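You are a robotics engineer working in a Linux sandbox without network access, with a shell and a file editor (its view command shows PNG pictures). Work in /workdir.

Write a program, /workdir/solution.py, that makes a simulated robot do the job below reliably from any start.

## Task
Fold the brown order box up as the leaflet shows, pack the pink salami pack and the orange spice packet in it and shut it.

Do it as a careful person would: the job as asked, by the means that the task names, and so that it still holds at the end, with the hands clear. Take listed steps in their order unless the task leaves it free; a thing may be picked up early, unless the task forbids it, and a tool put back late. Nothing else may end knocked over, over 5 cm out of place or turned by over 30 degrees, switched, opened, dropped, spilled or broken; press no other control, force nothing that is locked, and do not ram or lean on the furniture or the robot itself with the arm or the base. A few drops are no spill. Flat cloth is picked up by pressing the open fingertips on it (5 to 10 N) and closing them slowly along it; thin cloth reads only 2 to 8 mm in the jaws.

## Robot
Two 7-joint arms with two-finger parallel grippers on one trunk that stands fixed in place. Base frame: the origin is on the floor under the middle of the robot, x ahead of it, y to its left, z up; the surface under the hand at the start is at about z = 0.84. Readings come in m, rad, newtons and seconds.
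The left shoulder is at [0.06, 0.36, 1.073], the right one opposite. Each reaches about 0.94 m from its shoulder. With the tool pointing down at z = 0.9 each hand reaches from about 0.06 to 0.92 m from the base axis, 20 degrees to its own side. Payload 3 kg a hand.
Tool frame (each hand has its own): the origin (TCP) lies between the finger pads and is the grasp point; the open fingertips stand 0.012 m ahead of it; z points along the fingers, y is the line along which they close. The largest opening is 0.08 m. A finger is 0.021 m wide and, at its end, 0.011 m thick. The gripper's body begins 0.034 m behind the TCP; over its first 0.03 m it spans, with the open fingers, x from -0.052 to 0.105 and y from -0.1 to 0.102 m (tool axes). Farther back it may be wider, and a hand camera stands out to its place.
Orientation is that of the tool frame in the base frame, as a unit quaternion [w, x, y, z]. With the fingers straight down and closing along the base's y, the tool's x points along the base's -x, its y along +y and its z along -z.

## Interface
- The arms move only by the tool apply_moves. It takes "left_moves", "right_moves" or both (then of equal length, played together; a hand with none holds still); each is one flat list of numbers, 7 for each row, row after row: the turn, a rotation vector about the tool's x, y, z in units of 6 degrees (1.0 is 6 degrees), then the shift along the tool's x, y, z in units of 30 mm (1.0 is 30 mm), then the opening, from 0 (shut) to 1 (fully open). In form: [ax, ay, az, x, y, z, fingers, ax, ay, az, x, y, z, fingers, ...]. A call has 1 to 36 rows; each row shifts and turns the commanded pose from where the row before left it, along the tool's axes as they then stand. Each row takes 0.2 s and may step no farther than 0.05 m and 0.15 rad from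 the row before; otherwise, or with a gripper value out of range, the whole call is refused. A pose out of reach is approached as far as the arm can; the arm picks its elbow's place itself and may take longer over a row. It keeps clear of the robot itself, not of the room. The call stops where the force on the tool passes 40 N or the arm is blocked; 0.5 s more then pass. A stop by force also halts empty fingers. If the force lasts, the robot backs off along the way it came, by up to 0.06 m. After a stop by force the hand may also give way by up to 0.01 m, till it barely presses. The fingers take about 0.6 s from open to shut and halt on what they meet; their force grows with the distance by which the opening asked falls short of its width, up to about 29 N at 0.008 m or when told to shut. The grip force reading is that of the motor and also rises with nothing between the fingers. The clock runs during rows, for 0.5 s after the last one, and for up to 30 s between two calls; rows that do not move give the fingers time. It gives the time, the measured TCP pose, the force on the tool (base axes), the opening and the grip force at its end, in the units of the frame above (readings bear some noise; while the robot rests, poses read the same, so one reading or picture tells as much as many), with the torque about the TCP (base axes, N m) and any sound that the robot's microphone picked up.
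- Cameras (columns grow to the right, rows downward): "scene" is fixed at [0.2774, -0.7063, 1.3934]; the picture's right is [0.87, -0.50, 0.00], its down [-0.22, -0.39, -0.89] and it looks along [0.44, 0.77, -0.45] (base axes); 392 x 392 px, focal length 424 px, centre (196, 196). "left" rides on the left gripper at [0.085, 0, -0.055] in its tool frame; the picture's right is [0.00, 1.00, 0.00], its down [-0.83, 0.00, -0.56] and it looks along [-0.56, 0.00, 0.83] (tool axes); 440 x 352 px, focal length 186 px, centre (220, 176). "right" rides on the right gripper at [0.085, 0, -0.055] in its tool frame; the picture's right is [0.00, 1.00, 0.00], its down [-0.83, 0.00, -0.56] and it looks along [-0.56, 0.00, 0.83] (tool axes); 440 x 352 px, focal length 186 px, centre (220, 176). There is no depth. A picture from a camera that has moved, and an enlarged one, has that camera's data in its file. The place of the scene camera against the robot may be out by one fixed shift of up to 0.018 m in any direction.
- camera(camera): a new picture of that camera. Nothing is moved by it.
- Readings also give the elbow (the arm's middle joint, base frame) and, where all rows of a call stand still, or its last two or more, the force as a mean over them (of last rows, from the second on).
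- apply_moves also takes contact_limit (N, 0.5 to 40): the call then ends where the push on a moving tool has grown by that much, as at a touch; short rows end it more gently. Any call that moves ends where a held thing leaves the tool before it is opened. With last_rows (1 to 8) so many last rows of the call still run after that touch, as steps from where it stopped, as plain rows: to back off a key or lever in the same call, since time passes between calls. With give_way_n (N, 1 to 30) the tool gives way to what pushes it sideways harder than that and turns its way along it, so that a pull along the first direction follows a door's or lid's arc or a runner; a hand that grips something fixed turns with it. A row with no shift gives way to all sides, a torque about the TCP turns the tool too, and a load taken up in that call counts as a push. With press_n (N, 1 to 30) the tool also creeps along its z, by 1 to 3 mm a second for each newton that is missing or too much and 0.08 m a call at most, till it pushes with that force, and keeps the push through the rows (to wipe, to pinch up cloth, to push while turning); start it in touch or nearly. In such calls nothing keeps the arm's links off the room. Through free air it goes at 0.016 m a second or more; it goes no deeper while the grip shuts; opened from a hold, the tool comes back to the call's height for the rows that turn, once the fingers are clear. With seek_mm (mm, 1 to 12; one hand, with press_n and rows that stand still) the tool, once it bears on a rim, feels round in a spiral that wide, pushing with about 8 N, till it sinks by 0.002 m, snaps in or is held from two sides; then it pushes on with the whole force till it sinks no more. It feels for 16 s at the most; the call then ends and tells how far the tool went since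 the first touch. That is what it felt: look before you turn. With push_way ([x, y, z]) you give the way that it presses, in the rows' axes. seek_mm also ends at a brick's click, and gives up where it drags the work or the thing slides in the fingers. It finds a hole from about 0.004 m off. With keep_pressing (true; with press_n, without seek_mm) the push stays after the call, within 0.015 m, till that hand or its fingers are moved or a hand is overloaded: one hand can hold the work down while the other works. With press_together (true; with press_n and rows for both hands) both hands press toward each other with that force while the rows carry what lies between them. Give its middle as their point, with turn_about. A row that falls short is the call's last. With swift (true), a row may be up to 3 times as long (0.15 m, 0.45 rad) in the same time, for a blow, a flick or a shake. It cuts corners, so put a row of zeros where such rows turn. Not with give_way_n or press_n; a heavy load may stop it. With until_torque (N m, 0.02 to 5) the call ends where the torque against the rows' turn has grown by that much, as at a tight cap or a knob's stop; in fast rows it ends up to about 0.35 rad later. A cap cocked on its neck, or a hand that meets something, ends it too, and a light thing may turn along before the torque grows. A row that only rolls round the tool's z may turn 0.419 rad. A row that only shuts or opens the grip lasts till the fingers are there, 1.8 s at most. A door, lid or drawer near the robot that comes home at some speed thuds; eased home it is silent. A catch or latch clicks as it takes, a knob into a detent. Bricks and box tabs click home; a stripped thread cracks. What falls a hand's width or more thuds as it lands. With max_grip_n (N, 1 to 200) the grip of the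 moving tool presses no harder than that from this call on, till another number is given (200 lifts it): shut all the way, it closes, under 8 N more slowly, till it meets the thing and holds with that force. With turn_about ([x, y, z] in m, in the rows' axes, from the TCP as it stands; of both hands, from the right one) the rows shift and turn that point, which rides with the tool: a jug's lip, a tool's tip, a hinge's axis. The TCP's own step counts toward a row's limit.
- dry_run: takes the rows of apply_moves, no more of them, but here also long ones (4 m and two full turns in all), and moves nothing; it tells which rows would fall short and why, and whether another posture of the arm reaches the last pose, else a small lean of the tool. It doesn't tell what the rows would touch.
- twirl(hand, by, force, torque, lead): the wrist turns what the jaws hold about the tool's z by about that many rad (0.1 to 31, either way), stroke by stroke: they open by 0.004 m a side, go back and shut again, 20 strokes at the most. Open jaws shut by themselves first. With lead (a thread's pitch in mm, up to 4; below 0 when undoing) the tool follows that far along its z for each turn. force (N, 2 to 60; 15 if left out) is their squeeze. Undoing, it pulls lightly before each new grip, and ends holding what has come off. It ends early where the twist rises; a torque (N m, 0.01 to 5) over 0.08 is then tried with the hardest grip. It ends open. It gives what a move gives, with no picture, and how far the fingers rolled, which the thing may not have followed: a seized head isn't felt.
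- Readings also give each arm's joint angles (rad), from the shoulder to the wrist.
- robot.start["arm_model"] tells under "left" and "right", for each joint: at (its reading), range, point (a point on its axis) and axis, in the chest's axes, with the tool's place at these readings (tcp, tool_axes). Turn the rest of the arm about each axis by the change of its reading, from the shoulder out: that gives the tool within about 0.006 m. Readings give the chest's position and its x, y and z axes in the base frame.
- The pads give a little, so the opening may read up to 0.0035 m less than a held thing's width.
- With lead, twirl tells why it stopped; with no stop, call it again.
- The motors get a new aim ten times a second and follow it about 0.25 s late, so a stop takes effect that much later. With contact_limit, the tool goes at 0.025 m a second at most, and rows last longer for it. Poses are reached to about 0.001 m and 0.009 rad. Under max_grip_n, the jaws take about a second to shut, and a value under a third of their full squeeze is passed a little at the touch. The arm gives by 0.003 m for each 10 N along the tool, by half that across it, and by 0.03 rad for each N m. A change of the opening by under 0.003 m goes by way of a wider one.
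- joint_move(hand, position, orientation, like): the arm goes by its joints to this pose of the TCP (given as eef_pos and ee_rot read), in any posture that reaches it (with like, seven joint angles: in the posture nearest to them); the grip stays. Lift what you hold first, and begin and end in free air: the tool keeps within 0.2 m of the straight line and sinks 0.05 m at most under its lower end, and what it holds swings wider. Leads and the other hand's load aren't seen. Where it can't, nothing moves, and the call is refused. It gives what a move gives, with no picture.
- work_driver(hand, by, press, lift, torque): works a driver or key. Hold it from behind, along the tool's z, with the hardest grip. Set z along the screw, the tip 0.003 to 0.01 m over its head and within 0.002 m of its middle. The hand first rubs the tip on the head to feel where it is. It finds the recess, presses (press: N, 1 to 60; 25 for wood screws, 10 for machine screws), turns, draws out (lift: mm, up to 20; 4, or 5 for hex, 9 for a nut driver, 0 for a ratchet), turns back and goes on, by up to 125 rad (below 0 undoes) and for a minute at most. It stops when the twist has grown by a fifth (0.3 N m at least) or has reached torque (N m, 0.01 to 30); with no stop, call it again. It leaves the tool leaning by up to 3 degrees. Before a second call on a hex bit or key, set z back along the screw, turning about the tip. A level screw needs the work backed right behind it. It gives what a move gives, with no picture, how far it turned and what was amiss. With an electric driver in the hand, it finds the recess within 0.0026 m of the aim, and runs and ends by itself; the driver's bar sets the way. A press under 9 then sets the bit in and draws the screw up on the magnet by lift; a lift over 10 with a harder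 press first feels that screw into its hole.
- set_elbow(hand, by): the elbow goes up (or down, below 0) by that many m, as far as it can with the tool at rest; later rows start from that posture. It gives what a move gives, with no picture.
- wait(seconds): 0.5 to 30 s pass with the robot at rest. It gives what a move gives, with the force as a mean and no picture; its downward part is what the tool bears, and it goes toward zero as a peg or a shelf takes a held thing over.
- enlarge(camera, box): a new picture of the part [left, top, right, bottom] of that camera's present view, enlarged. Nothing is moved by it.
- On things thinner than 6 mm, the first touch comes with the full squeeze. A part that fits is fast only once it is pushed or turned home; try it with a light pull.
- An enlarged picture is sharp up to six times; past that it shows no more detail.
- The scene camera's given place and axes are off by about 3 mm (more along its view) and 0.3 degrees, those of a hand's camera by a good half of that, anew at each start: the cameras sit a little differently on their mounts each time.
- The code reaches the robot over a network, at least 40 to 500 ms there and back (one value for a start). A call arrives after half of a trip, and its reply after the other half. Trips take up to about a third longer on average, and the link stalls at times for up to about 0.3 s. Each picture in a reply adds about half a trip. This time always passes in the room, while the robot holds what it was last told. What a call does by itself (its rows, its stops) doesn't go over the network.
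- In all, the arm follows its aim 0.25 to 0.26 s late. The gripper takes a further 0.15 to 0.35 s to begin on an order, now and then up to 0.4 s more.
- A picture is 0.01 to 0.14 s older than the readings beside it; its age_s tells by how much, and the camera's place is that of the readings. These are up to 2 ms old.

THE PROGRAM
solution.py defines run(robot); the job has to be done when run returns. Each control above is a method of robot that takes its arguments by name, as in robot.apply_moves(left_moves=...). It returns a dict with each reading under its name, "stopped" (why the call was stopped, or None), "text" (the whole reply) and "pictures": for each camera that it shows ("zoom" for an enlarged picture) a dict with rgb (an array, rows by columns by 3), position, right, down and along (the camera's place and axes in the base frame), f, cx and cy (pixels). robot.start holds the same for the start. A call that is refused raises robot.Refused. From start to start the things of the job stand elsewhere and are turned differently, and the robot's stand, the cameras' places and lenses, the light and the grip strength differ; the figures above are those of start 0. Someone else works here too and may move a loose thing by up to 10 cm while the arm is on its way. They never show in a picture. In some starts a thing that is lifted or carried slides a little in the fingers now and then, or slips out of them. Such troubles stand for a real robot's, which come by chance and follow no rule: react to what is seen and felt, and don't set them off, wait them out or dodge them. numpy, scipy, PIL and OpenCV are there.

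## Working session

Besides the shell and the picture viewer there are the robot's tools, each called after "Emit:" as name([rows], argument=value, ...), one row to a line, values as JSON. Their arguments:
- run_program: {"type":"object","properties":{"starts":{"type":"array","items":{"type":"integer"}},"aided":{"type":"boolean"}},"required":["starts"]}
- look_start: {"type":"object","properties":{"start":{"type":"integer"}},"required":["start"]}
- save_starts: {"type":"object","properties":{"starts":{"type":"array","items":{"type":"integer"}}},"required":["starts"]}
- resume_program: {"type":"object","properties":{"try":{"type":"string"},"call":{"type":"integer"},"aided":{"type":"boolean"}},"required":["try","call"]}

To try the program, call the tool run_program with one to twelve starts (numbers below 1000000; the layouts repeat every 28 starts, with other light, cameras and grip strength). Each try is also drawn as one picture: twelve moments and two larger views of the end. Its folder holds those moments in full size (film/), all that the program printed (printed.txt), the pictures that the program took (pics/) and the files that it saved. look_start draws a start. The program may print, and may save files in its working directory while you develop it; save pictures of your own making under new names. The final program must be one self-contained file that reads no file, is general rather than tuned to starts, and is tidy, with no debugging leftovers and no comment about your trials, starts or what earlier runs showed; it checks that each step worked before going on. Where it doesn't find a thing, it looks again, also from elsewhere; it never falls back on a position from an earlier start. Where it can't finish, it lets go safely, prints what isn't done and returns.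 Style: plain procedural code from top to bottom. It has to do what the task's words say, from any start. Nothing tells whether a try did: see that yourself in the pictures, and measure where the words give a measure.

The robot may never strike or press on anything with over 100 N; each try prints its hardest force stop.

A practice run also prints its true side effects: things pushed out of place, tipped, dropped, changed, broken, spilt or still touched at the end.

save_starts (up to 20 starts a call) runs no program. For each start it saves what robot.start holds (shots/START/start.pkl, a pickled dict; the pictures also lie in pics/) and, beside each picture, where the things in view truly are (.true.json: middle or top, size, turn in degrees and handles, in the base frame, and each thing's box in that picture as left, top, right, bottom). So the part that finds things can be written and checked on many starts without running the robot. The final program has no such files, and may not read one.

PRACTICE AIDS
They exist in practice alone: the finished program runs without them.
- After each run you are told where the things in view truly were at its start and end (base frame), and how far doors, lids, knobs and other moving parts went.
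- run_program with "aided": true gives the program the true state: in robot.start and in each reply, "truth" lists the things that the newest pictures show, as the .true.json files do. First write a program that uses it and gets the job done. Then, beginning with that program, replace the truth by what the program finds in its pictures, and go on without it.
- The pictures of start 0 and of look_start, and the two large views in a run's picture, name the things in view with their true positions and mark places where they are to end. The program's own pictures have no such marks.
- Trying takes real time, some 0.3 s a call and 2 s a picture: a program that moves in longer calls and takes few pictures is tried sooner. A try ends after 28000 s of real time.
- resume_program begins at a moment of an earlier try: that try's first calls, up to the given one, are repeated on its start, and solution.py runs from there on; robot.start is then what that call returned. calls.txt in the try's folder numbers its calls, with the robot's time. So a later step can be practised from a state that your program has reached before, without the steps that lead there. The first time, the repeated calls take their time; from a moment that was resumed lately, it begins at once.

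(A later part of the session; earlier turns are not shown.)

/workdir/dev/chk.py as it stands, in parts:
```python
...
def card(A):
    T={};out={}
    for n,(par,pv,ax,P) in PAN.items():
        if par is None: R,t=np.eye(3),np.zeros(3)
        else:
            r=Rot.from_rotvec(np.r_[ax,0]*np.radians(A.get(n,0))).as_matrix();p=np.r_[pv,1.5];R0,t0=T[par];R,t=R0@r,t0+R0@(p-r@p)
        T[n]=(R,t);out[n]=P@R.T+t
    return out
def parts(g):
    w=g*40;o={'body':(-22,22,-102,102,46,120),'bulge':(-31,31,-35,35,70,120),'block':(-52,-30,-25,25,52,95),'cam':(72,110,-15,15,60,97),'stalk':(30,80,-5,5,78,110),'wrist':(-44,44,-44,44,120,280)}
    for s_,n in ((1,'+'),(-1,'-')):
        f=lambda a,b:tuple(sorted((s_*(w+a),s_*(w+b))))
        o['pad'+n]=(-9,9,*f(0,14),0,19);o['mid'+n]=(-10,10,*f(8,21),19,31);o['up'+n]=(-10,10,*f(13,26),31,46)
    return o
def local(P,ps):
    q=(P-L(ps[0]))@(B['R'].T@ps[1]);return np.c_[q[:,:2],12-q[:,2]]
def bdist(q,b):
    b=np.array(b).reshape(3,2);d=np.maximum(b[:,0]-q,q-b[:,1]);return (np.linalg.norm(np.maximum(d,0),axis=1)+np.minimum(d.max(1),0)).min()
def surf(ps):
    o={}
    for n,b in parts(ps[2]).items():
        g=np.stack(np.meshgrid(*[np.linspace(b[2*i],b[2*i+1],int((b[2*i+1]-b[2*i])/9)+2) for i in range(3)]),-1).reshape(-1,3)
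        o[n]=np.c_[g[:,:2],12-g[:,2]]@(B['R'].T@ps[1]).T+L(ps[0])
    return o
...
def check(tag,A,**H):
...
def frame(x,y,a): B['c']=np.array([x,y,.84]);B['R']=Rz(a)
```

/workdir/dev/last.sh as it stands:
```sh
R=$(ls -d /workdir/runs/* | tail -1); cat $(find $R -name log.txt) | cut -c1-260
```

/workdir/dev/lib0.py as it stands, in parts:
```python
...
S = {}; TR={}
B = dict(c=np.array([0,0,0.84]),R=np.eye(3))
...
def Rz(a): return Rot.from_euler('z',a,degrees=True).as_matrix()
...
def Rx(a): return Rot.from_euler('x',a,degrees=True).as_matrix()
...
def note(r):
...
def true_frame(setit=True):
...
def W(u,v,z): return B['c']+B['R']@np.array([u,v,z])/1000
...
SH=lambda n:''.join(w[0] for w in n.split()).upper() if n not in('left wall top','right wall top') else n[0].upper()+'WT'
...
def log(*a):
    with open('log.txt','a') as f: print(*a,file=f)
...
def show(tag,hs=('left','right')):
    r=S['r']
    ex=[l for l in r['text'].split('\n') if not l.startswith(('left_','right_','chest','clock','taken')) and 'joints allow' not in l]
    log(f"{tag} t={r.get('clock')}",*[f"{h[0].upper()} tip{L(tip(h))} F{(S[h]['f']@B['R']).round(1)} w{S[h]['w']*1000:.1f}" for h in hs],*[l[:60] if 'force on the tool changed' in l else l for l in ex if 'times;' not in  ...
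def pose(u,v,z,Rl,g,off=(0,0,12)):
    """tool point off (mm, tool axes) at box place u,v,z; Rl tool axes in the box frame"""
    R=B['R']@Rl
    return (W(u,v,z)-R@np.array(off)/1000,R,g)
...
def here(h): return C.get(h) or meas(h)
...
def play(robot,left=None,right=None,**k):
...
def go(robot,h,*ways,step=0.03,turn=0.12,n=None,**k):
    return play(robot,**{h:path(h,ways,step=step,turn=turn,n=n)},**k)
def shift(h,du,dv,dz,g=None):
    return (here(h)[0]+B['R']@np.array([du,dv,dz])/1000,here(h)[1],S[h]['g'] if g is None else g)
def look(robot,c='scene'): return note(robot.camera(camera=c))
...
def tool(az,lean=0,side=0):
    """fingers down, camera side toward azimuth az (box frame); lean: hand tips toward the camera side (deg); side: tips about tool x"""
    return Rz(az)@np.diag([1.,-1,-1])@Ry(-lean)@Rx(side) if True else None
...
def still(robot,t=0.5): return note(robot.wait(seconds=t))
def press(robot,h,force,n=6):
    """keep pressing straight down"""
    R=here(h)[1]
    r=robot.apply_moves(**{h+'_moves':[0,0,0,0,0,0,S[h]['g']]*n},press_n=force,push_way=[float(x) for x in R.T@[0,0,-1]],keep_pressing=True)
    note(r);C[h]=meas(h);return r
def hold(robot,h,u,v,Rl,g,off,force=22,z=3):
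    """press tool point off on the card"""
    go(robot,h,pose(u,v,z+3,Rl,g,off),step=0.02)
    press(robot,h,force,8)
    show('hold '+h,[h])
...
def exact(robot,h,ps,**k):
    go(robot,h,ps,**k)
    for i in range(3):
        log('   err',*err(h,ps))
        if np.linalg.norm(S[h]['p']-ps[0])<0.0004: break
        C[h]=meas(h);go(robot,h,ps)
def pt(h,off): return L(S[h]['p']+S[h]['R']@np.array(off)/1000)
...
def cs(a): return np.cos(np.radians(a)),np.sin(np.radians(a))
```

```bash
cd /workdir
cat > dev/t.py <<'E'
from chk import *
frame(.565,.203,-57)
for nm,H,off in (('cam down 25',tool(-90,lean=25),(9,0,12)),('cam up 40',tool(90,lean=-40),(-9,0,12))):
  for hu in (-30,0):
    Rp=pose(hu,0,3,H,0,off); print(nm,hu)
    T=tool(180+19); sy=1 if (T[:,1]@[0,-1,0])>0 else -1
    for a in (0,38):
        c,s=cs(a);check('wing %d'%a,dict(BW=a),left=pose(-100,46.4+135.6*c,1+135.6*s,T,0,(0,14*sy,12)),right=Rp)
    T=tool(180)
    for a in (13,50,75,88):
        c,s=cs(a);check('tuck %d'%a,dict(BW=a),left=pose(-20,46.4+204.6*c,204.6*s,T,1 if a<70 else .3,(0,-(40 if a<70 else 12)*sy,-2)),right=Rp)
E
cd dev; python3 t.py
```

```text
cam down 25 -30
wing 0: L[OK j4=1.98 low up+ 32 | pad-/LLW=0] R[OK j4=1.58 low cam 15 | pad+/base=2 pad-/base=2] arms 73 hands 
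wing 38: L[OK j4=2.06 low up+ 115 | pad-/LLW=0] R[OK j4=1.58 low cam 15 | pad+/base=2 pad-/base=2] arms 82 hands 
tuck 13: L[OK j4=1.74 low up+ 63 | pad+/TF=0 pad-/LID=3 mid+/TF=9] R[OK j4=1.58 low cam 15 | pad+/base=2 pad-/base=2] arms 79 hands 
tuck 50: L[OK j4=1.91 low up+ 174 | pad+/TF=0 mid+/TF=9] R[OK j4=1.58 low cam 15 | pad+/base=2 pad-/base=2] arms 76 hands 
tuck 75: L[OK j4=2.02 low up+ 215 | pad+/TF=0 mid+/TF=9] R[OK j4=1.58 low cam 15 | pad+/base=2 pad-/base=2] arms 75 hands body/wrist=30
tuck 88: L[OK j4=2.13 low up+ 221 | pad+/TF=0 mid+/TF=9] R[OK j4=1.58 low cam 15 | pad+/base=2 pad-/base=2] arms 65 hands body/wrist=-5
cam down 25 0
wing 0: L[OK j4=1.98 low up+ 32 | pad-/LLW=0] R[OK j4=1.63 low cam 15 | pad+/base=2 pad-/base=2] arms 85 hands 
wing 38: L[OK j4=2.06 low up+ 115 | pad-/LLW=0] R[OK j4=1.63 low cam 15 | pad+/base=2 pad-/base=2] arms 94 hands 
tuck 13: L[OK j4=1.74 low up+ 63 | pad+/TF=0 pad-/LID=3 mid+/TF=9] R[OK j4=1.63 low cam 15 | pad+/base=2 pad-/base=2] arms 86 hands 
tuck 50: L[OK j4=1.91 low up+ 174 | pad+/TF=0 mid+/TF=9] R[OK j4=1.63 low cam 15 | pad+/base=2 pad-/base=2] arms 77 hands 
tuck 75: L[OK j4=2.02 low up+ 215 | pad+/TF=0 mid+/TF=9] R[OK j4=1.63 low cam 15 | pad+/base=2 pad-/base=2] arms 77 hands body/wrist=30
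tuck 88: L[OK j4=2.13 low up+ 221 | pad+/TF=0 mid+/TF=9] R[OK j4=1.63 low cam 15 | pad+/base=2 pad-/base=2] arms 69 hands body/wrist=-5
cam up 40 -30
wing 0: L[OK j4=1.98 low up+ 32 | pad-/LLW=0] R[FAR169 j4=1.59 low block 15 | pad+/base=2 pad-/base=2] arms 112 hands 
wing 38: L[OK j4=2.06 low up+ 115 | pad-/LLW=0] R[FAR169 j4=1.59 low block 15 | pad+/base=2 pad-/base=2] arms 139 hands body/cam=26
tuck 13: L[OK j4=1.74 low up+ 63 | pad+/TF=0 pad-/LID=3 mid+/TF=9] R[FAR169 j4=1.59 low block 15 | pad+/base=2 pad-/base=2] arms 128 hands 
tuck 50: L[OK j4=1.91 low up+ 174 | pad+/TF=0 mid+/TF=9] R[FAR169 j4=1.59 low block 15 | pad+/base=2 pad-/base=2] arms 146 hands 
tuck 75: L[OK j4=2.02 low up+ 215 | pad+/TF=0 mid+/TF=9] R[FAR169 j4=1.59 low block 15 | pad+/base=2 pad-/base=2] arms 139 hands 
tuck 88: L[OK j4=2.13 low up+ 221 | pad+/TF=0 mid+/TF=9] R[FAR169 j4=1.59 low block 15 | cam/LID=-1 pad+/base=2 pad-/base=2] arms 121 hands 
cam up 40 0
wing 0: L[OK j4=1.98 low up+ 32 | pad-/LLW=0] R[FAR135 j4=1.62 low block 15 | pad+/base=2 pad-/base=2] arms 122 hands 
wing 38: L[OK j4=2.06 low up+ 115 | pad-/LLW=0] R[FAR135 j4=1.62 low block 15 | pad+/base=2 pad-/base=2] arms 148 hands 
tuck 13: L[OK j4=1.74 low up+ 63 | pad+/TF=0 pad-/LID=3 mid+/TF=9] R[FAR135 j4=1.62 low block 15 | pad+/base=2 pad-/base=2] arms 128 hands 
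tuck 50: L[OK j4=1.91 low up+ 174 | pad+/TF=0 mid+/TF=9] R[FAR135 j4=1.62 low block 15 | pad+/base=2 pad-/base=2] arms 147 hands 
tuck 75: L[OK j4=2.02 low up+ 215 | pad+/TF=0 mid+/TF=9] R[FAR135 j4=1.62 low block 15 | pad+/base=2 pad-/base=2] arms 141 hands 
tuck 88: L[OK j4=2.13 low up+ 221 | pad+/TF=0 mid+/TF=9] R[FAR135 j4=1.62 low block 15 | cam/LID=-1 pad+/base=2 pad-/base=2] arms 123 hands 
```

```bash
cd /workdir; cat >> dev/lib0.py <<'E'
def pplay(robot,h,ps,force,way):
    """rows with a steady push along way (box frame)"""
    return play(robot,**{h:ps},press_n=force,push_way=[float(x) for x in here(h)[1].T@B['R']@way])
def about(ps,piv,axis,a):
    """pose turned about a line of the box frame"""
    r=Rot.from_rotvec(B['R']@np.array(axis,float)*np.radians(a)).as_matrix();p=W(*piv)
    return (p+r@(ps[0]-p),r@ps[1],ps[2])
def grip(robot,h,g,**k):
    a=here(h);return play(robot,**{h:[(a[0],a[1],g)]},**k)
def A(n):
    for k,t in TR.items():
        if 'now' in t and SH(k)==n: return t['now']
E
cat > dev/e.py <<'E'
def run(robot):
    note(robot.start); look(robot); true_frame()
    n=np.array([.33,-.944,0]); E=np.array([-100,181.8,0])
    T=tool(199); sy=1 if (T[:,1]@n)>0 else -1; off=(0,14*sy,12)
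    P=lambda d,z,a=0:pose(E[0]+n[0]*d,46.4+(E[1]-46.4)*cs(a)[0]+n[1]*d,z+(E[1]-46.4)*cs(a)[1],T,0,off)
    go(robot,'left',P(-8,60),step=0.045)
    H=tool(-90,lean=25)
    go(robot,'right',pose(60,-20,120,H,0),pose(-30,0,40,H,0),step=0.045)
    hold(robot,'right',-30,0,H,0,(9,0,12),24)
    exact(robot,'left',P(-8,6),step=0.02); exact(robot,'left',P(-8,.7));show('down')
    go(robot,'left',P(6,.7),contact_limit=2,step=0.002); d=(pt('left',off)-E)@n; show('edge %.1f'%d)
    pplay(robot,'left',[here('left')]*5,8,n); show('pushed')
    a0=0
    for a in (4,10,18,28,38):
        q=here('left')[0]-P(0,0,a0)[0]
        pplay(robot,'left',[(P(0,0,t)[0]+q,)+P(0,0,t)[1:] for t in np.linspace(a0,a,6)[1:]],8,Rx(a0)@n); show('  %d'%a,['left']); look(robot); show('',[]); a0=a
    go(robot,'left',shift('left',-5,30,0),shift('left',-5,50,40)); look(robot); show('let go')
    T=Rx(-20)@tool(180); sy=1 if (T[:,1]@[0,1,0])>0 else -1; off=(0,40*sy,0)
    Q=lambda a,r=203.5,g=1:pose(-40,46.4+r*cs(a)[0],r*cs(a)[1],T,g,off)
    a0=A('BW')+A('L')*.7
    go(robot,'left',Q(a0+20,220),Q(a0,213)); show('behind',['left'])
    for a in (a0+3,25,35,50,70):
        play(robot,left=[Q(t) for t in np.linspace(a0,a,5)[1:]]); show('  %d'%a,['left']); look(robot); show('',[]); a0=a
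E
cat dev/lib0.py dev/e.py > solution.py
```

```text
(no output)
```

Emit:
resume_program(try="021_start14", call=14, aided=true)

```text
start 14: the program ran to its end; ended at 56 s after 38 calls; force stops 0; side effects: order is still touched; order flap is still touched; picture: runs/023_start14/film.png
truly, at the start (base frame, m): brown order box middle [0.607, 0.181, 0.841], turned -86.0 degrees; pink salami pack middle [0.621, -0.201, 0.853], turned -22.0 degrees; brown order box inside top [0.611, 0.181, 0.843], turned -86.0 degrees; orange spice packet middle [0.662, -0.13, 0.852], turned -31.0 degrees; small steel tray middle [0.639, -0.165, 0.846], turned -26.0 degrees; brown order box right inner wall middle [0.619, -0.004, 0.841], turned to -0.0 degrees (shut 90.0, open 0.0); brown order box right wall top middle [0.617, 0.028, 0.841], turned to -0.0 degrees (shut 90.0, open 0.0); brown order box right front ear middle [0.539, 0.071, 0.841], turned to -0.0 degrees (shut 90.0, open 0.0); brown order box left front ear middle [0.525, 0.281, 0.841], turned to -0.0 degrees (shut 90.0, open 0.0); brown order box right outer wall middle [0.615, 0.062, 0.841], turned to -0.0 degrees (shut 90.0, open 0.0); brown order box left outer wall middle [0.599, 0.3, 0.841], turned to -0.0 degrees (shut 90.0, open 0.0); brown order box front wall middle [0.531, 0.176, 0.841], turned to 0.0 degrees (shut 90.0, open 0.0); brown order box left wall top middle [0.597, 0.334, 0.841], turned to -0.0 degrees (shut 90.0, open 0.0); brown order box left inner wall middle [0.595, 0.366, 0.841], turned to -0.0 degrees (shut 90.0, open 0.0); brown order box right back ear middle [0.689, 0.081, 0.841], turned to 0.0 degrees (shut 90.0, open 0.0); brown order box left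 back ear middle [0.676, 0.291, 0.841], turned to 0.0 degrees (shut 90.0, open 0.0)
truly, at the end (base frame, m): brown order box middle [0.565, 0.204, 0.841], turned -57.0 degrees; pink salami pack middle [0.621, -0.201, 0.853], turned -22.0 degrees; brown order box inside top [0.568, 0.206, 0.843], turned -57.0 degrees; orange spice packet middle [0.662, -0.13, 0.852], turned -31.0 degrees; brown order box tuck flap middle [0.654, 0.261, 1.008], turned to 4.6 degrees (shut 90.0, open 0.0); brown order box back wall middle [0.616, 0.237, 0.869], turned to 62.1 degrees (shut 90.0, open 0.0); brown order box front wall middle [0.501, 0.162, 0.841], turned to 0.0 degrees (shut 90.0, open 0.0); brown order box left outer wall middle [0.501, 0.304, 0.841], turned to 0.0 degrees (shut 90.0, open 0.0); brown order box left back ear middle [0.559, 0.324, 0.867], turned to 0.0 degrees (shut 90.0, open 0.0); brown order box left front ear middle [0.445, 0.251, 0.841], turned to 0.0 degrees (shut 90.0, open 0.0); brown order box lid middle [0.639, 0.251, 0.939], turned to 11.4 degrees (shut 90.0, open 0.0); brown order box left lid wing middle [0.585, 0.334, 0.938], turned to -0.1 degrees (shut 90.0, open 0.0); brown order box left wall top middle [0.482, 0.332, 0.842], turned to 0.0 degrees (shut 90.0, open 0.0); brown order box right back ear middle [0.672, 0.148, 0.867], turned to 0.0 degrees (shut 90.0, open 0.0); brown order box right outer wall middle [0.63, 0.104, 0.841], turned to 0.0 degrees (shut 90.0, open 0.0); brown order box right front ear middle [0.559, 0.074, 0.842], turned to 0.0 degrees (shut 90.0, open 0.0)
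truly, parts that move: brown order box right inner wall turns from 90 (shut) to 0 (open) degrees: -0 at the start, -0 to -0 on the way, 0 at the end; brown order box right wall top turns from 90 (shut) to 0 (open) degrees: -0 at the start, -0 to -0 on the way, 0 at the end; brown order box right front ear turns from 90 (shut) to 0 (open) degrees: -0 at the start, -0 to -0 on the way, 0 at the end; brown order box left front ear turns from 90 (shut) to 0 (open) degrees: -0 at the start, -0 to -0 on the way, 0 at the end; brown order box right outer wall turns from 90 (shut) to 0 (open) degrees: -0 at the start, -0 to -0 on the way, 0 at the end; brown order box left outer wall turns from 90 (shut) to 0 (open) degrees: -0 at the start, -0 to -0 on the way, 0 at the end; brown order box front wall turns from 90 (shut) to 0 (open) degrees: 0 at the start, 0 to 0 on the way, 0 at the end; brown order box left wall top turns from 90 (shut) to 0 (open) degrees: -0 at the start, -0 to -0 on the way, 0 at the end
```

```bash
cd /workdir; sh dev/last.sh
```

```text
hold right t=25.3 R tip[-29.9   9.4   7.1] F[ 2.7 -5.1 19.2] w0.0 |  | box [-0.4  0.7  1. ] yaw -57.0 tilt 0
   err [ 0.8 -0.8  0.5] [-0.1  0.  -0.1]
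   err [ 0.7 -0.3  0.1] [-0.1  0.  -0.1]
   err [-0.4  0.1 -0.4] [-0.1  0.  -0.1]
   err [ 0.1 -0.   0.4] [ 0.4 -0.1 -0.1]
   err [ 0.1  0.5 -0.1] [-0.2  0.1  0. ]
   err [ 0.2 -0.1  0.4] [-0.2  0.1  0. ]
down t=31.8 L tip[-107.9  202.     0.6] F[ 0.3 -0.8  0.2] w0.2 R tip[-30.    9.7   7.1] F[ 4.2 -5.6 24.3] w0.0 |  | box [-0.4  0.7  1. ] yaw -57.0 tilt 0
edge 1.7 t=34.0 L tip[-105.   193.1    0.3] F[ 0.4 -0.5 -0.3] w0.2 R tip[-30.    9.8   7.1] F[ 3.2 -4.7 24.1] w0.0 stopped in row 8 (left hand): the force on the tool changed  |  | box [-0.4  0.7  1. ] yaw -57.0 tilt 0
pushed t=35.5 L tip[-104.6  192.8    1.8] F[-1.4  7.   0.1] w0.2 R tip[-30.    9.8   7.1] F[ 3.3 -6.  24.5] w0.0 | BW=1 | box [-0.4  0.7  1. ] yaw -57.0 tilt 0
  4 t=37.1 L tip[-104.9  192.4   11.5] F[-1.5  8.6  0. ] w0.2 | BW=3 LLW=2 L=2 | box [-0.4  0.7  1. ] yaw -57.0 tilt 0
 t=None | BW=3 LLW=2 L=2 | box [-0.4  0.7  1. ] yaw -57.0 tilt 0
  10 t=38.7 L tip[-104.7  190.2   25.6] F[-1.2  7.5  0.9] w0.2 | BW=7 LLW=5 L=6 | box [-0.4  0.7  1. ] yaw -57.0 tilt 0
 t=None | BW=7 LLW=5 L=6 | box [-0.4  0.7  1. ] yaw -57.0 tilt 0
  18 t=40.4 L tip[-104.9  185.2   43.5] F[-2.5  6.6  0.1] w0.2 | BW=12 LLW=8 L=10 | box [-0.4  0.7  1. ] yaw -57.0 tilt 0
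 t=None | BW=12 LLW=8 L=10 | box [-0.4  0.7  1. ] yaw -57.0 tilt 0
  28 t=42.1 L tip[-104.7  175.4   65. ] F[-2.9  5.7  0.2] w0.2 | BW=20 LLW=12 L=13 | box [-0.4  0.7  1. ] yaw -57.0 tilt 0
 t=None | BW=20 LLW=12 L=13 | box [-0.4  0.7  1. ] yaw -57.0 tilt 0
  38 t=43.7 L tip[-104.5  162.    85.2] F[-4.2  5.   1.8] w0.2 | BW=29 LLW=14 L=13 | box [-0.4  0.7  1. ] yaw -57.0 tilt 0
 t=None | BW=29 LLW=14 L=13 | box [-0.4  0.7  1. ] yaw -57.0 tilt 0
let go t=None L tip[-107.6  210.   123.8] F[-0.3 -1.4 -0.3] w0.2 R tip[-30.1   9.8   7.1] F[ 2.1 -4.8 23.6] w0.0 | BW=6 L=-2 | box [-0.4  0.7  1. ] yaw -57.0 tilt 0
behind t=48.2 L tip[-38.9 215.9  19.1] F[-0.1  0.2  0.3] w80.0 | BW=6 L=-2 | box [-0.4  0.7  1. ] yaw -57.0 tilt 0
  8 t=49.6 L tip[-39.8 210.4  30.7] F[ 0.2 10.2  0.8] w80.0 | BW=8 L=-2 | box [-0.4  0.7  1. ] yaw -57.0 tilt 0
 t=None | BW=8 L=-2 | box [-0.4  0.7  1. ] yaw -57.0 tilt 0
  25 t=51.0 L tip[-39.1 192.3  88.5] F[-0.2  6.2  2.1] w80.0 | BW=18 L=8 TF=3 | box [-0.4  0.7  1. ] yaw -57.0 tilt 0
 t=None | BW=18 L=8 TF=3 | box [-0.4  0.7  1. ] yaw -57.0 tilt 0
  35 t=52.5 L tip[-39.3 172.6 117.9] F[0.2 2.6 1.3] w80.0 | BW=25 L=12 TF=6 | box [-1.3  1.2  1. ] yaw -57.0 tilt 0
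 t=None | BW=25 L=12 TF=6 | box [-1.3  1.2  1. ] yaw -57.0 tilt 0
  50 t=54.7 L tip[-38.5 134.  156.8] F[-0.2  0.8 -0.9] w80.0 | BW=40 L=14 TF=5 | box [-1.3  1.2  1. ] yaw -57.0 tilt 0
 t=None | BW=40 L=14 TF=5 | box [-1.3  1.2  1. ] yaw -57.0 tilt 0
  70 t=56.2 L tip[-38.8  73.6 192.4] F[-0.4  0.6  0. ] w80.0 | BW=62 L=11 TF=5 | box [-1.3  1.2  1. ] yaw -57.0 tilt 0
 t=None | BW=62 L=11 TF=5 | box [-1.3  1.2  1. ] yaw -57.0 tilt 0
```

```bash
cd /workdir
cat > dev/t.py <<'E'
from chk import *
frame(.565,.203,-57)
for a in (72,90,120,146):
    T=Rx(a-90)@tool(180);c,s=cs(a)
    check('tuck %d'%a,dict(BW=a),left=pose(-40,46.4+192*c,192*s,T,0,(0,0,0)))
for lean in (25,35):
  for u in (-60,-70):
    for a in (0,45,90):
        T=Rx(90-a)@tool(180,lean=lean);c,s=cs(a)
        check('front lean %d u %d a %d'%(lean,u,a),dict(BW=80,FW=a),left=pose(u,-46.4-48*c,1.5+48*s,T,0,(0,0,0)))
E
cd dev; python3 t.py
```

```text
tuck 72: L[OK j4=1.80 low body 183 | pad+/TF=0 pad-/TF=0] 
tuck 90: L[OK j4=2.18 low up+ 211 | pad+/TF=0 pad-/TF=0] 
tuck 120: L[OK j4=2.61 low body 145 | pad+/TF=-1 pad-/TF=1] 
tuck 146: L[OK j4=2.69 low body 42 | pad+/TF=-1 pad-/TF=1] 
front lean 25 u -60 a 0: L[OK j4=2.69 low body -101 | pad+/FW=0 pad-/FW=0] 
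front lean 25 u -60 a 45: L[FAR85 j4=2.94 low body -21 | pad+/FW=0 pad-/FW=0] 
front lean 25 u -60 a 90: L[OK j4=2.64 low cam 47 | pad+/FW=0 pad-/FW=0 body/LLW=3 body/LID=4] 
front lean 25 u -70 a 0: L[OK j4=2.71 low body -101 | pad+/FW=0 pad-/FW=0 pad+/LFE=4 pad-/LFE=4] 
front lean 25 u -70 a 45: L[FAR95 j4=2.96 low body -21 | pad+/FW=0 pad-/FW=0 pad+/LFE=4 pad-/LFE=4] 
front lean 25 u -70 a 90: L[OK j4=2.66 low cam 47 | pad+/FW=0 pad-/FW=0 body/LLW=3 pad+/LFE=4 pad-/LFE=4 body/LID=5] 
front lean 35 u -60 a 0: L[OK j4=2.74 low body -101 | pad+/FW=0 pad-/FW=0 body/LFE=6 mid+/LFE=10] 
front lean 35 u -60 a 45: L[FAR201 j4=3.00 low body -26 | pad+/FW=0 pad-/FW=0 body/LFE=6 mid-/LFE=10] 
front lean 35 u -60 a 90: L[OK j4=2.62 low cam 26 | pad+/FW=0 pad-/FW=0 body/LLW=2 body/LID=4 body/LFE=6 body/LBE=7] 
front lean 35 u -70 a 0: L[FAR86 j4=2.82 low body -101 | pad+/FW=0 pad-/FW=0 pad+/LFE=4 pad-/LFE=4] 
front lean 35 u -70 a 45: L[FAR212 j4=3.03 low body -26 | pad+/FW=0 pad-/FW=0 pad+/LFE=4 pad-/LFE=4] 
front lean 35 u -70 a 90: L[OK j4=2.64 low cam 26 | pad+/FW=0 pad-/FW=0 body/LLW=3 pad+/LFE=4 pad-/LFE=4 body/LID=6] 
```

```bash
cd /workdir; cat >> dev/lib0.py <<'E'
def side_poses(s):
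    """named paths for side s (-1 left, +1 right), with the card angles expected"""
    n='L' if s<0 else 'R'; out=90-90*s; O={}
    def ysign(T,d): return 1 if T[:,1]@d>0 else -1
    # back ear: hand turns with the ear
    T=tool(out,lean=33); sy=ysign(T,[0,1,0])
    p0=pose(s*110,49,27,T,0.3,(0,12*sy,10))
    O['hook']=[(about(p0,(s*84.9,46.4,0),(0,0,-s),e),{n+'BE':e}) for e in (0,20,40,60,75)]
    T=tool(-90,lean=25); sy=ysign(T,[-s,0,0])
    O['stroke']=[(pose(s*a,36,30,T,0,(-9,14*sy,12)),{n+'BE':e}) for a,e in ((135,36),(100,36),(87,90),(62,155))]
    T=tool(-90); sy=ysign(T,[-s,0,0])
    O['front']=[(pose(s*a,v,27,T,0,(9,14*sy,12)),{n+'BE':87,n+'FE':e}) for a,v,e in ((103,-72,0),(103,-34,65),(62,-34,155))]
    e={n+'BE':87,n+'FE':87}
    O['lift']=[(pose(s*a,-22,z,T,0,(0,14*sy,12)),{**e,n+'WT':f,n+'IW':f,n+'OW':o}) for a,z,f,o in ((217,1,0,0),(200,45,16,8))]
    O['roll']=[(pose(s*a,-5,z,T,g,(0,(g*40+k)*sy,12)),{**e,n+'WT':f,n+'IW':f,n+'OW':o}) for a,z,g,k,f,o in ((155,90,.6,14,12,45),(82,112,.6,14,8,90),(52,66,.5,0,45,90),(62,25,.4,0,75,90),(80,25,.12,0,90,90))]
    return O
def front_pose(s,a,lean=30,u=58):
    c,si=cs(a);return pose(s*u,-46.4-48*c,1.5+48*si,Rx(90-a)@tool(90-90*s,lean=lean),0,(0,0,0))
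E
cat > dev/t.py <<'E'
from chk import *
import sys
for yaw in (-90,-105):
    frame(.555,.17,yaw)
    for a in (0,45,88): check('yaw %d front a %d'%(yaw,a),dict(BW=80,FW=a),right=front_pose(1,a))
for s,yaws in ((-1,(-90,-65)),(1,(-90,-115))):
  for yaw in yaws:
    frame(.59,.17,yaw);print('side',s,'yaw',yaw)
    w,h=('left','right') if s<0 else ('right','left')
    for k,P in side_poses(s).items():
        for i,(ps,A_) in enumerate(P):
            if yaw==-90 and s<0 or i==len(P)-1 or i==0: check('  %s%d'%(k,i),dict(BW=80,FW=88,**A_),**{w:ps,h:front_pose(-s,88)})
E
cd dev; python3 t.py | sed 's/pad+\/FW=0 pad-\/FW=0//' | cut -c1-230
```

```text
yaw -90 front a 0: R[OK j4=2.29 low body -101 |  body/RFE=9] 
yaw -90 front a 45: R[OK j4=2.06 low body -24 |  body/RFE=9] 
yaw -90 front a 88: R[OK j4=2.08 low cam 36 |  body/RLW=6 body/LID=7 body/RFE=9] 
yaw -105 front a 0: R[OK j4=2.14 low body -101 |  body/RFE=9] 
yaw -105 front a 45: R[OK j4=2.08 low body -24 |  body/RFE=9] 
yaw -105 front a 88: R[OK j4=2.15 low cam 36 |  body/RLW=6 body/LID=7 body/RFE=9] 
side -1 yaw -90
  hook0: L[OK j4=2.09 low cam 16 | bulge/LLW=-5 pad+/LBE=-3 block/LLW=-1 mid+/LBE=2] R[OK j4=1.99 low cam 36 |  body/RLW=6 body/LID=7 body/RFE=9] arms 194 hands 
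  hook1: L[OK j4=2.23 low cam 16 | pad+/LBE=-3 mid+/LBE=3 block/LLW=5 body/LFE=5 bulge/LLW=6] R[OK j4=1.99 low cam 36 |  body/RLW=6 body/LID=7 body/RFE=9] arms 172 hands 
  hook2: L[OK j4=2.31 low cam 16 | body/FW=-5 body/LFE=-5 pad+/LBE=-2 mid+/LBE=4] R[OK j4=1.99 low cam 36 |  body/RLW=6 body/LID=7 body/RFE=9] arms 142 hands 
  hook3: L[OK j4=2.28 low cam 16 | body/FW=-8 pad+/LBE=-1 mid+/LBE=6 body/LFE=8 bulge/FW=8 bulge/LFE=8] R[OK j4=1.99 low cam 36 |  body/RLW=6 body/LID=7 body/RFE=9] arms 96 hands 
  hook4: L[OK j4=2.52 low cam 16 | body/FW=-4 pad+/LBE=1 bulge/FW=5 bulge/LFE=8 mid+/LBE=8] R[OK j4=1.99 low cam 36 |  body/RLW=6 body/LID=7 body/RFE=9] arms 78 hands body/block=24
  stroke0: L[OK j4=2.46 low cam 34 | mid-/LBE=9 block/LLW=10] R[OK j4=1.99 low cam 36 |  body/RLW=6 body/LID=7 body/RFE=9] arms 152 hands 
  stroke1: L[OK j4=2.43 low cam 34 | pad+/LBE=-5 pad-/LBE=-2 block/LLW=10] R[OK j4=1.99 low cam 36 |  body/RLW=6 body/LID=7 body/RFE=9] arms 146 hands 
  stroke2: L[OK j4=2.41 low cam 34 | mid-/LBE=-5 pad-/LBE=2 block/LID=10 block/LLW=10] R[OK j4=1.99 low cam 36 |  body/RLW=6 body/LID=7 body/RFE=9] arms 139 hands 
  stroke3: L[OK j4=2.38 low cam 34 | pad-/LBE=4 block/LID=10 block/LLW=10] R[OK j4=1.99 low cam 36 |  body/RLW=6 body/LID=7 body/RFE=9] arms 115 hands body/block=7 body/body=30 body/mid-=30
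  front0: L[OK j4=2.49 low up+ 58 | mid-/LFE=5 up-/LFE=5 up-/FW=7] R[OK j4=1.99 low cam 36 |  body/RLW=6 body/LID=7 body/RFE=9] arms 85 hands 
  front1: L[OK j4=2.36 low up+ 58 | mid-/LFE=-3 up-/LFE=-1] R[OK j4=1.99 low cam 36 |  body/RLW=6 body/LID=7 body/RFE=9] arms 88 hands 
  front2: L[OK j4=2.34 low up+ 58 | mid-/LFE=-1 pad-/LFE=2] R[OK j4=1.99 low cam 36 |  body/RLW=6 body/LID=7 body/RFE=9] arms 56 hands body/block=7 body/mid-=29 body/body=30
  lift0: L[OK j4=2.37 low up+ 32 | pad-/LIW=1] R[OK j4=1.99 low cam 36 |  body/RLW=6 body/LID=7 body/RFE=9] arms 182 hands 
  lift1: L[OK j4=2.37 low up+ 76 | pad-/LIW=-1] R[OK j4=1.99 low cam 36 |  body/RLW=6 body/LID=7 body/RFE=9] arms 167 hands 
  roll0: L[OK j4=2.29 low up+ 121 | pad-/LIW=-2 mid-/LIW=3] R[OK j4=1.99 low cam 36 |  body/RLW=6 body/LID=7 body/RFE=9] arms 161 hands 
  roll1: L[OK j4=2.26 low up+ 143 | mid-/LIW=6 pad-/LIW=7] R[OK j4=1.99 low cam 36 |  body/RLW=6 body/LID=7 body/RFE=9] arms 111 hands 
  roll2: L[OK j4=2.26 low up+ 97 | pad-/LIW=-1 pad+/LOW=5 pad+/LWT=5 pad+/LIW=9] R[OK j4=1.99 low cam 36 |  body/RLW=6 body/LID=7 body/RFE=9] arms 61 hands body/block=3
  roll3: L[OK j4=2.27 low up+ 56 | pad-/LIW=-1 pad+/LOW=6 body/LIW=7 body/LWT=7 pad+/LFE=7 pad+/LBE=8] R[OK j4=1.99 low cam 36 |  body/RLW=6 body/LID=7 body/RFE=9] arms 63 hands body/block=9
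  roll4: L[OK j4=2.28 low up+ 56 | pad+/LOW=1 pad-/LIW=1 pad+/LFE=2 pad+/LBE=4 pad-/LFE=7 pad+/LIW=8] R[OK j4=1.99 low cam 36 |  body/RLW=6 body/LID=7 body/RFE=9] arms 68 hands body/block=16
side -1 yaw -65
  hook0: L[OK j4=2.38 low cam 16 | bulge/LLW=-5 pad+/LBE=-3 block/LLW=-1 mid+/LBE=2] R[OK j4=1.77 low cam 36 |  body/RLW=6 body/LID=7 body/RFE=9] arms 162 hands 
  hook4: L[OK j4=2.39 low cam 16 | body/FW=-4 pad+/LBE=1 bulge/FW=5 bulge/LFE=8 mid+/LBE=8] R[OK j4=1.77 low cam 36 |  body/RLW=6 body/LID=7 body/RFE=9] arms 114 hands body/block=24
  stroke0: L[OK j4=2.52 low cam 34 | mid-/LBE=9 block/LLW=10] R[OK j4=1.77 low cam 36 |  body/RLW=6 body/LID=7 body/RFE=9] arms 146 hands 
  stroke3: L[OK j4=2.40 low cam 34 | pad-/LBE=4 block/LID=10 block/LLW=10] R[OK j4=1.77 low cam 36 |  body/RLW=6 body/LID=7 body/RFE=9] arms 75 hands body/block=7 body/body=30 body/mid-=30
  front0: L[OK j4=2.61 low up+ 58 | mid-/LFE=5 up-/LFE=5 up-/FW=7] R[OK j4=1.77 low cam 36 |  body/RLW=6 body/LID=7 body/RFE=9] arms 114 hands 
  front2: L[OK j4=2.42 low up+ 58 | mid-/LFE=-1 pad-/LFE=2] R[OK j4=1.77 low cam 36 |  body/RLW=6 body/LID=7 body/RFE=9] arms 75 hands body/block=7 body/mid-=29 body/body=30
  lift0: L[OK j4=2.69 low up+ 32 | pad-/LIW=1] R[OK j4=1.77 low cam 36 |  body/RLW=6 body/LID=7 body/RFE=9] arms 194 hands 
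  lift1: L[OK j4=2.66 low up+ 76 | pad-/LIW=-1] R[OK j4=1.77 low cam 36 |  body/RLW=6 body/LID=7 body/RFE=9] arms 176 hands 
  roll0: L[OK j4=2.56 low up+ 121 | pad-/LIW=-2 mid-/LIW=3] R[OK j4=1.77 low cam 36 |  body/RLW=6 body/LID=7 body/RFE=9] arms 161 hands 
  roll4: L[OK j4=2.39 low up+ 56 | pad+/LOW=1 pad+/LFE=2 pad-/LIW=2 pad+/LBE=4 pad-/LFE=7 pad+/LIW=8] R[OK j4=1.77 low cam 36 |  body/RLW=6 body/LID=7 body/RFE=9] arms 80 hands body/block=16
side 1 yaw -90
  hook0: R[OK j4=1.81 low cam 16 | bulge/RLW=-5 pad-/RBE=-4 block/RLW=0 mid-/RBE=2] L[OK j4=2.40 low cam 36 |  body/LLW=6 body/LID=7 body/LFE=9] arms 146 hands 
  hook4: R[OK j4=1.89 low cam 16 | body/FW=-4 pad-/RBE=1 bulge/FW=5 bulge/RFE=8 mid-/RBE=8] L[OK j4=2.40 low cam 36 |  body/LLW=6 body/LID=7 body/LFE=9] arms 97 hands block/body=24
  stroke0: R[OK j4=1.96 low cam 34 | mid+/RBE=9 block/RLW=10] L[OK j4=2.40 low cam 36 |  body/LLW=6 body/LID=7 body/LFE=9] arms 121 hands 
  stroke3: R[OK j4=1.76 low cam 34 | pad+/RBE=4 block/LID=10 block/RLW=10] L[OK j4=2.40 low cam 36 |  body/LLW=6 body/LID=7 body/LFE=9] arms 48 hands block/body=7 body/body=30
  front0: R[OK j4=1.94 low up+ 58 | mid+/RFE=5 up+/RFE=5 up+/FW=7] L[OK j4=2.40 low cam 36 |  body/LLW=6 body/LID=7 body/LFE=9] arms 90 hands 
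  front2: R[OK j4=1.68 low up+ 58 | mid+/RFE=-1 pad+/RFE=3] L[OK j4=2.40 low cam 36 |  body/LLW=6 body/LID=7 body/LFE=9] arms 60 hands block/body=8 mid+/body=29
  lift0: R[OK j4=2.07 low up+ 32 | pad+/RIW=1] L[OK j4=2.40 low cam 36 |  body/LLW=6 body/LID=7 body/LFE=9] arms 199 hands 
  lift1: R[OK j4=2.04 low up+ 76 | pad+/RIW=-1] L[OK j4=2.40 low cam 36 |  body/LLW=6 body/LID=7 body/LFE=9] arms 178 hands 
  roll0: R[OK j4=1.91 low up+ 121 | pad+/RIW=-2 mid+/RIW=3] L[OK j4=2.40 low cam 36 |  body/LLW=6 body/LID=7 body/LFE=9] arms 157 hands 
  roll4: R[OK j4=1.64 low up+ 56 | pad+/RIW=1 pad-/ROW=1 pad-/RFE=2 pad-/RBE=4 pad+/RFE=7 pad+/RBE=8] L[OK j4=2.40 low cam 36 |  body/LLW=6 body/LID=7 body/LFE=9] arms 71 hands block/body=16
side 1 yaw -115
  hook0: R[OK j4=2.12 low cam 16 | bulge/RLW=-5 pad-/RBE=-4 block/RLW=0 mid-/RBE=2] L[OK j4=2.18 low cam 36 |  body/LLW=6 body/LID=7 body/LFE=9] arms 194 hands 
  hook4: R[OK j4=1.88 low cam 16 | body/FW=-4 pad-/RBE=1 bulge/FW=5 bulge/RFE=8 mid-/RBE=8] L[OK j4=2.18 low cam 36 |  body/LLW=6 body/LID=7 body/LFE=9] arms 99 hands block/body=24
  stroke0: R[OK j4=2.03 low cam 34 | mid+/RBE=9 block/RLW=10] L[OK j4=2.18 low cam 36 |  body/LLW=6 body/LID=7 body/LFE=9] arms 120 hands 
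  stroke3: R[OK j4=1.75 low cam 34 | pad+/RBE=4 block/LID=10 block/RLW=10] L[OK j4=2.18 low cam 36 |  body/LLW=6 body/LID=7 body/LFE=9] arms 48 hands block/body=7 body/body=30
  front0: R[OK j4=1.96 low up+ 58 | mid+/RFE=5 up+/RFE=5 up+/FW=7] L[OK j4=2.18 low cam 36 |  body/LLW=6 body/LID=7 body/LFE=9] arms 86 hands 
  front2: R[OK j4=1.73 low up+ 58 | mid+/RFE=-1 pad+/RFE=3] L[OK j4=2.18 low cam 36 |  body/LLW=6 body/LID=7 body/LFE=9] arms 49 hands block/body=8 mid+/body=29
  lift0: R[OK j4=2.30 low up+ 32 | pad+/RIW=1] L[OK j4=2.18 low cam 36 |  body/LLW=6 body/LID=7 body/LFE=9] arms 203 hands 
  lift1: R[OK j4=2.24 low up+ 76 | pad+/RIW=-1] L[OK j4=2.18 low cam 36 |  body/LLW=6 body/LID=7 body/LFE=9] arms 185 hands 
  roll0: R[OK j4=2.13 low up+ 121 | pad+/RIW=-2 mid+/RIW=3] L[OK j4=2.18 low cam 36 |  body/LLW=6 body/LID=7 body/LFE=9] arms 168 hands 
  roll4: R[OK j4=1.74 low up+ 56 | pad+/RIW=1 pad-/ROW=1 pad-/RFE=2 pad-/RBE=4 pad+/RFE=7 pad+/RBE=8] L[OK j4=2.18 low cam 36 |  body/LLW=6 body/LID=7 body/LFE=9] arms 64 hands block/body=16
```

```bash
cd /workdir; cat > dev/t.py <<'E'
from chk import *
frame(.59,.17,-90); s=-1
def clear(ps,ptsl):
    best=(99,'')
    for pts in ptsl:
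      for n,P in pts.items():
        if n[0]=='R': continue
        q=local(P,ps)
        for k,b in parts(ps[2]).items():
            if n=='LBE' and k[:3] in('pad','mid'): continue
            best=min(best,(bdist(q,b),k+'/'+n))
    low=min((P[:,2].min()-3,k+'/floor') for k,P in surf(ps).items() if k in('cam','body'))
    return min(best,low)
for e in (0,25,50,75,90):
    ptsl=[card(dict(BW=bw,FW=86,LBE=e)) for bw in (78,84)]
    res=[]
    for psi in sorted({min(90,max(0,e+d)) for d in(-25,0,15,30)}):
      for lean in (20,27,34,41):
        for z in (28,34,40):
            T=tool(180+psi,lean=lean); sy=1 if T[:,1]@Rz(psi)@[0,-1,0]>0 else -1
            c,si=cs(e); r=25
            ps=pose(s*(84.9+r*c+1.5*si),46.4-r*si+1.5*c+z*.14,z,T,0,(0,14*sy,12))
            res.append((clear(ps,ptsl),psi,lean,z))
    res.sort(reverse=True); print(e,[(round(a[0]),a[1],b,c,d) for a,b,c,d in res[:6]])
E
cd dev; time python3 t.py
```

```text
0 [(-10, 'block/LLW', 30, 41, 40), (-11, 'block/LLW', 0, 41, 40), (-11, 'block/LLW', 0, 27, 34), (-11, 'block/LLW', 0, 34, 28), (-11, 'block/LLW', 0, 27, 28), (-11, 'block/LLW', 15, 34, 40)]
25 [(-2, 'block/LLW', 55, 41, 40), (-2, 'block/LLW', 55, 41, 34), (-4, 'body/FW', 55, 41, 28), (-7, 'block/LLW', 40, 41, 34), (-7, 'block/LLW', 40, 41, 40), (-7, 'body/LFE', 40, 41, 28)]
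50 [(8, 'cam/LFE', 80, 41, 40), (6, 'block/LLW', 80, 34, 28), (6, 'block/LLW', 80, 34, 34), (5, 'block/LLW', 80, 34, 40), (4, 'cam/floor', 80, 41, 34), (2, 'body/FW', 65, 41, 40)]
75 [(14, 'up-/LBE', 90, 34, 40), (10, 'cam/floor', 90, 41, 40), (10, 'up-/LBE', 90, 34, 34), (7, 'block/LLW', 90, 27, 34), (7, 'body/FW', 75, 41, 40), (7, 'block/LLW', 90, 27, 40)]
90 [(14, 'up-/LBE', 90, 34, 40), (10, 'cam/floor', 90, 41, 40), (9, 'up-/LBE', 90, 34, 34), (8, 'block/LLW', 90, 27, 34), (8, 'block/LLW', 90, 27, 40), (5, 'up-/LBE', 90, 34, 28)]
real	0m9.306s
user	0m8.861s
sys	0m0.176s
```

```bash
cd /workdir; python3 - <<'E'
s=open('dev/t.py').read()
i=s.index('for e in')
s=s[:i]+'''for e in (0,20,40,60,75,90):
    ptsl=[card(dict(BW=bw,FW=86,LBE=e)) for bw in (78,84)]
    res=[]
    for psi in (0,15,30,45,60,75,90):
      if abs(psi-e)>50: continue
      for lean in (27,34,41):
        for z in (28,34,40):
          for g in (.4,.7,1):
            T=tool(180+psi,lean=lean); sy=1 if T[:,1]@Rz(psi)@[0,1,0]>0 else -1
            c,si=cs(e); r=27
            ps=pose(s*(84.9+r*c+1.5*si),46.4-r*si+1.5*c+z*.14,z,T,g,(0,40*g*sy,12))
            res.append((clear(ps,ptsl),psi,lean,z,g))
    res.sort(reverse=True); print(e,[(round(a[0]),a[1],*b) for a,*b in res[:7]])
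'''
open('dev/t.py','w').write(s)
E
cd dev; time python3 t.py
```

```text
0 [(6, 'body/LLW', 15, 41, 40, 0.7), (4, 'body/LLW', 0, 41, 40, 1), (4, 'body/LLW', 0, 41, 40, 0.7), (4, 'cam/floor', 15, 41, 34, 0.7), (4, 'cam/floor', 0, 41, 34, 0.7), (3, 'body/LFE', 30, 41, 40, 0.7), (3, 'body/LLW', 45, 34, 40, 1)]
20 [(7, 'body/LLW', 15, 41, 40, 0.7), (6, 'up-/LFE', 15, 34, 28, 0.7), (6, 'body/LFE', 30, 41, 40, 0.7), (5, 'body/LLW', 15, 34, 34, 0.7), (5, 'body/LLW', 30, 34, 40, 0.7), (4, 'block/LLW', 15, 41, 40, 0.4), (4, 'cam/floor', 15, 41, 34, 0.7)]
40 [(9, 'body/FW', 60, 27, 40, 1), (8, 'body/FW', 75, 34, 40, 1), (8, 'cam/LFE', 75, 34, 40, 0.7), (8, 'cam/FW', 90, 34, 40, 1), (8, 'cam/LFE', 90, 34, 40, 0.7), (8, 'cam/LFE', 90, 34, 40, 0.4), (7, 'body/LLW', 15, 34, 28, 0.4)]
60 [(14, 'cam/FW', 90, 34, 40, 1), (14, 'cam/FW', 90, 34, 40, 0.7), (14, 'cam/FW', 90, 34, 40, 0.4), (10, 'stalk/FW', 90, 34, 34, 1), (10, 'stalk/FW', 90, 34, 34, 0.7), (10, 'stalk/FW', 90, 34, 34, 0.4), (10, 'body/FW', 75, 27, 40, 1)]
75 [(16, 'stalk/FW', 90, 34, 40, 1), (16, 'stalk/FW', 90, 34, 40, 0.7), (16, 'stalk/FW', 90, 34, 40, 0.4), (12, 'stalk/FW', 90, 34, 34, 1), (12, 'stalk/FW', 90, 34, 34, 0.7), (12, 'stalk/FW', 90, 34, 34, 0.4), (10, 'cam/floor', 90, 41, 40, 1)]
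90 [(17, 'stalk/FW', 90, 34, 40, 1), (17, 'stalk/FW', 90, 34, 40, 0.7), (17, 'stalk/FW', 90, 34, 40, 0.4), (13, 'stalk/FW', 90, 34, 34, 1), (13, 'stalk/FW', 90, 34, 34, 0.7), (13, 'stalk/FW', 90, 34, 34, 0.4), (10, 'block/LID', 90, 27, 28, 1)]
real	0m34.962s
user	0m34.569s
sys	0m0.104s
```

```bash
cd /workdir; tail -4 runs/023_start14/calls.txt; cat > dev/e.py <<'E'
def run(robot):
    note(robot.start); look(robot); true_frame()
    TP=lambda a,g=0,r=192:pose(-40,46.4+r*cs(a)[0],1.5+r*cs(a)[1],Rx(a-90)@tool(180),g,(0,0,0))
    # (resumed at 70 deg with open fingers: far finger at the chain)
    go(robot,'left',TP(74,1),step=0.01); show('ready',['left'])
    grip(robot,'left',0); still(robot); look(robot); show('pinched'); log('grip',S['left']['gf'])
    go(robot,'right',shift('right',0,-10,25),shift('right',90,-60,90),shift('right',200,-80,130),step=0.04); show('R away',['right'])
    a0=74
    for a in (100,125,140,148,120,95,84):
        play(robot,left=[TP(t) for t in np.linspace(a0,a,int(abs(a-a0)/5)+2)[1:]]); show('  %d'%a,['left']); log('      torque',S['r']['left_wrist_torque']); look(robot); show('',[]); a0=a
    # drag
    c0,a0=B['c'].copy(),np.degrees(np.arctan2(B['R'][1,0],B['R'][0,0])); ps=[]
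    for t in np.linspace(0,1,12)[1:]:
        B['c']=c0+(np.array([.553,.18,.84])-c0)*t; B['R']=Rz(a0+(-90-a0)*t); ps.append(TP(84))
    play(robot,left=ps); look(robot); show('dragged',['left'])
    grip(robot,'left',.7); go(robot,'left',TP(84,.7,250),shift('left',-150,-40,110)); look(robot); show('released',[])
E
cat dev/lib0.py dev/e.py > solution.py
```

```text
49 54.7 s apply_moves
50 54.8 s camera
51 56.2 s apply_moves
52 56.2 s camera
```

Emit:
resume_program(try="023_start14", call=36, aided=true)

```text
start 14: the program ran to its end; ended at 70 s after 25 calls; force stops 0; side effects: none; picture: runs/024_start14/film.png
truly, at the start (base frame, m): brown order box middle [0.607, 0.181, 0.841], turned -86.0 degrees; pink salami pack middle [0.621, -0.201, 0.853], turned -22.0 degrees; brown order box inside top [0.611, 0.181, 0.843], turned -86.0 degrees; orange spice packet middle [0.662, -0.13, 0.852], turned -31.0 degrees; small steel tray middle [0.639, -0.165, 0.846], turned -26.0 degrees; brown order box right inner wall middle [0.619, -0.004, 0.841], turned to -0.0 degrees (shut 90.0, open 0.0); brown order box right wall top middle [0.617, 0.028, 0.841], turned to -0.0 degrees (shut 90.0, open 0.0); brown order box right front ear middle [0.539, 0.071, 0.841], turned to -0.0 degrees (shut 90.0, open 0.0); brown order box left front ear middle [0.525, 0.281, 0.841], turned to -0.0 degrees (shut 90.0, open 0.0); brown order box right outer wall middle [0.615, 0.062, 0.841], turned to -0.0 degrees (shut 90.0, open 0.0); brown order box left outer wall middle [0.599, 0.3, 0.841], turned to -0.0 degrees (shut 90.0, open 0.0); brown order box front wall middle [0.531, 0.176, 0.841], turned to 0.0 degrees (shut 90.0, open 0.0); brown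 order box left wall top middle [0.597, 0.334, 0.841], turned to -0.0 degrees (shut 90.0, open 0.0); brown order box left inner wall middle [0.595, 0.366, 0.841], turned to -0.0 degrees (shut 90.0, open 0.0); brown order box right back ear middle [0.689, 0.081, 0.841], turned to 0.0 degrees (shut 90.0, open 0.0); brown order box left back ear middle [0.676, 0.291, 0.841], turned to 0.0 degrees (shut 90.0, open 0.0)
truly, at the end (base frame, m): brown order box middle [0.565, 0.202, 0.844], turned -58.0 degrees; pink salami pack middle [0.621, -0.201, 0.853], turned -22.0 degrees; brown order box inside top [0.568, 0.204, 0.845], turned -58.0 degrees; orange spice packet middle [0.662, -0.13, 0.852], turned -31.0 degrees; brown order box right front ear middle [0.556, 0.073, 0.848], turned to 0.1 degrees (shut 90.0, open 0.0); brown order box right inner wall middle [0.662, 0.044, 0.845], turned to -0.0 degrees (shut 90.0, open 0.0); brown order box right wall top middle [0.645, 0.072, 0.844], turned to -0.0 degrees (shut 90.0, open 0.0); brown order box right outer wall middle [0.627, 0.101, 0.844], turned to 0.5 degrees (shut 90.0, open 0.0); brown order box right back ear middle [0.684, 0.152, 0.842], turned to 0.0 degrees (shut 90.0, open 0.0); brown order box front wall middle [0.5, 0.162, 0.848], turned to 0.1 degrees (shut 90.0, open 0.0); small steel tray middle [0.639, -0.165, 0.846], turned -26.0 degrees; brown order box right lid wing middle [0.744, 0.196, 0.854], turned to 0.0 degrees (shut 90.0, open 0.0); brown order box back wall middle [0.631, 0.243, 0.842], turned to 3.0 degrees (shut 90.0, open 0.0); brown order box left lid wing middle [0.641, 0.365, 0.856], turned to 3.0 degrees (shut 90.0, open 0.0); brown order box lid middle [0.693, 0.281, 0.855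], turned to 17.0 degrees (shut 90.0, open 0.0); brown order box left front ear middle [0.446, 0.252, 0.848], turned to 0.0 degrees (shut 90.0, open 0.0)
truly, parts that move: brown order box right inner wall turns from 90 (shut) to 0 (open) degrees: -0 at the start, -0 to -0 on the way, -0 at the end; brown order box right wall top turns from 90 (shut) to 0 (open) degrees: -0 at the start, -0 to -0 on the way, -0 at the end; brown order box right front ear turns from 90 (shut) to 0 (open) degrees: -0 at the start, -0 to 0.1 on the way, 0.1 at the end; brown order box left front ear turns from 90 (shut) to 0 (open) degrees: -0 at the start, -0 to -0 on the way, 0 at the end; brown order box right outer wall turns from 90 (shut) to 0 (open) degrees: -0 at the start, -0 to 0.7 on the way, 0.5 at the end; brown order box left outer wall turns from 90 (shut) to 0 (open) degrees: -0 at the start, -0 to 0.4 on the way, 0.4 at the end; brown order box front wall turns from 90 (shut) to 0 (open) degrees: 0 at the start, 0 to 0.1 on the way, 0.1 at the end; brown order box left wall top turns from 90 (shut) to 0 (open) degrees: -0 at the start, -0 to -0 on the way, -0 at the end
```

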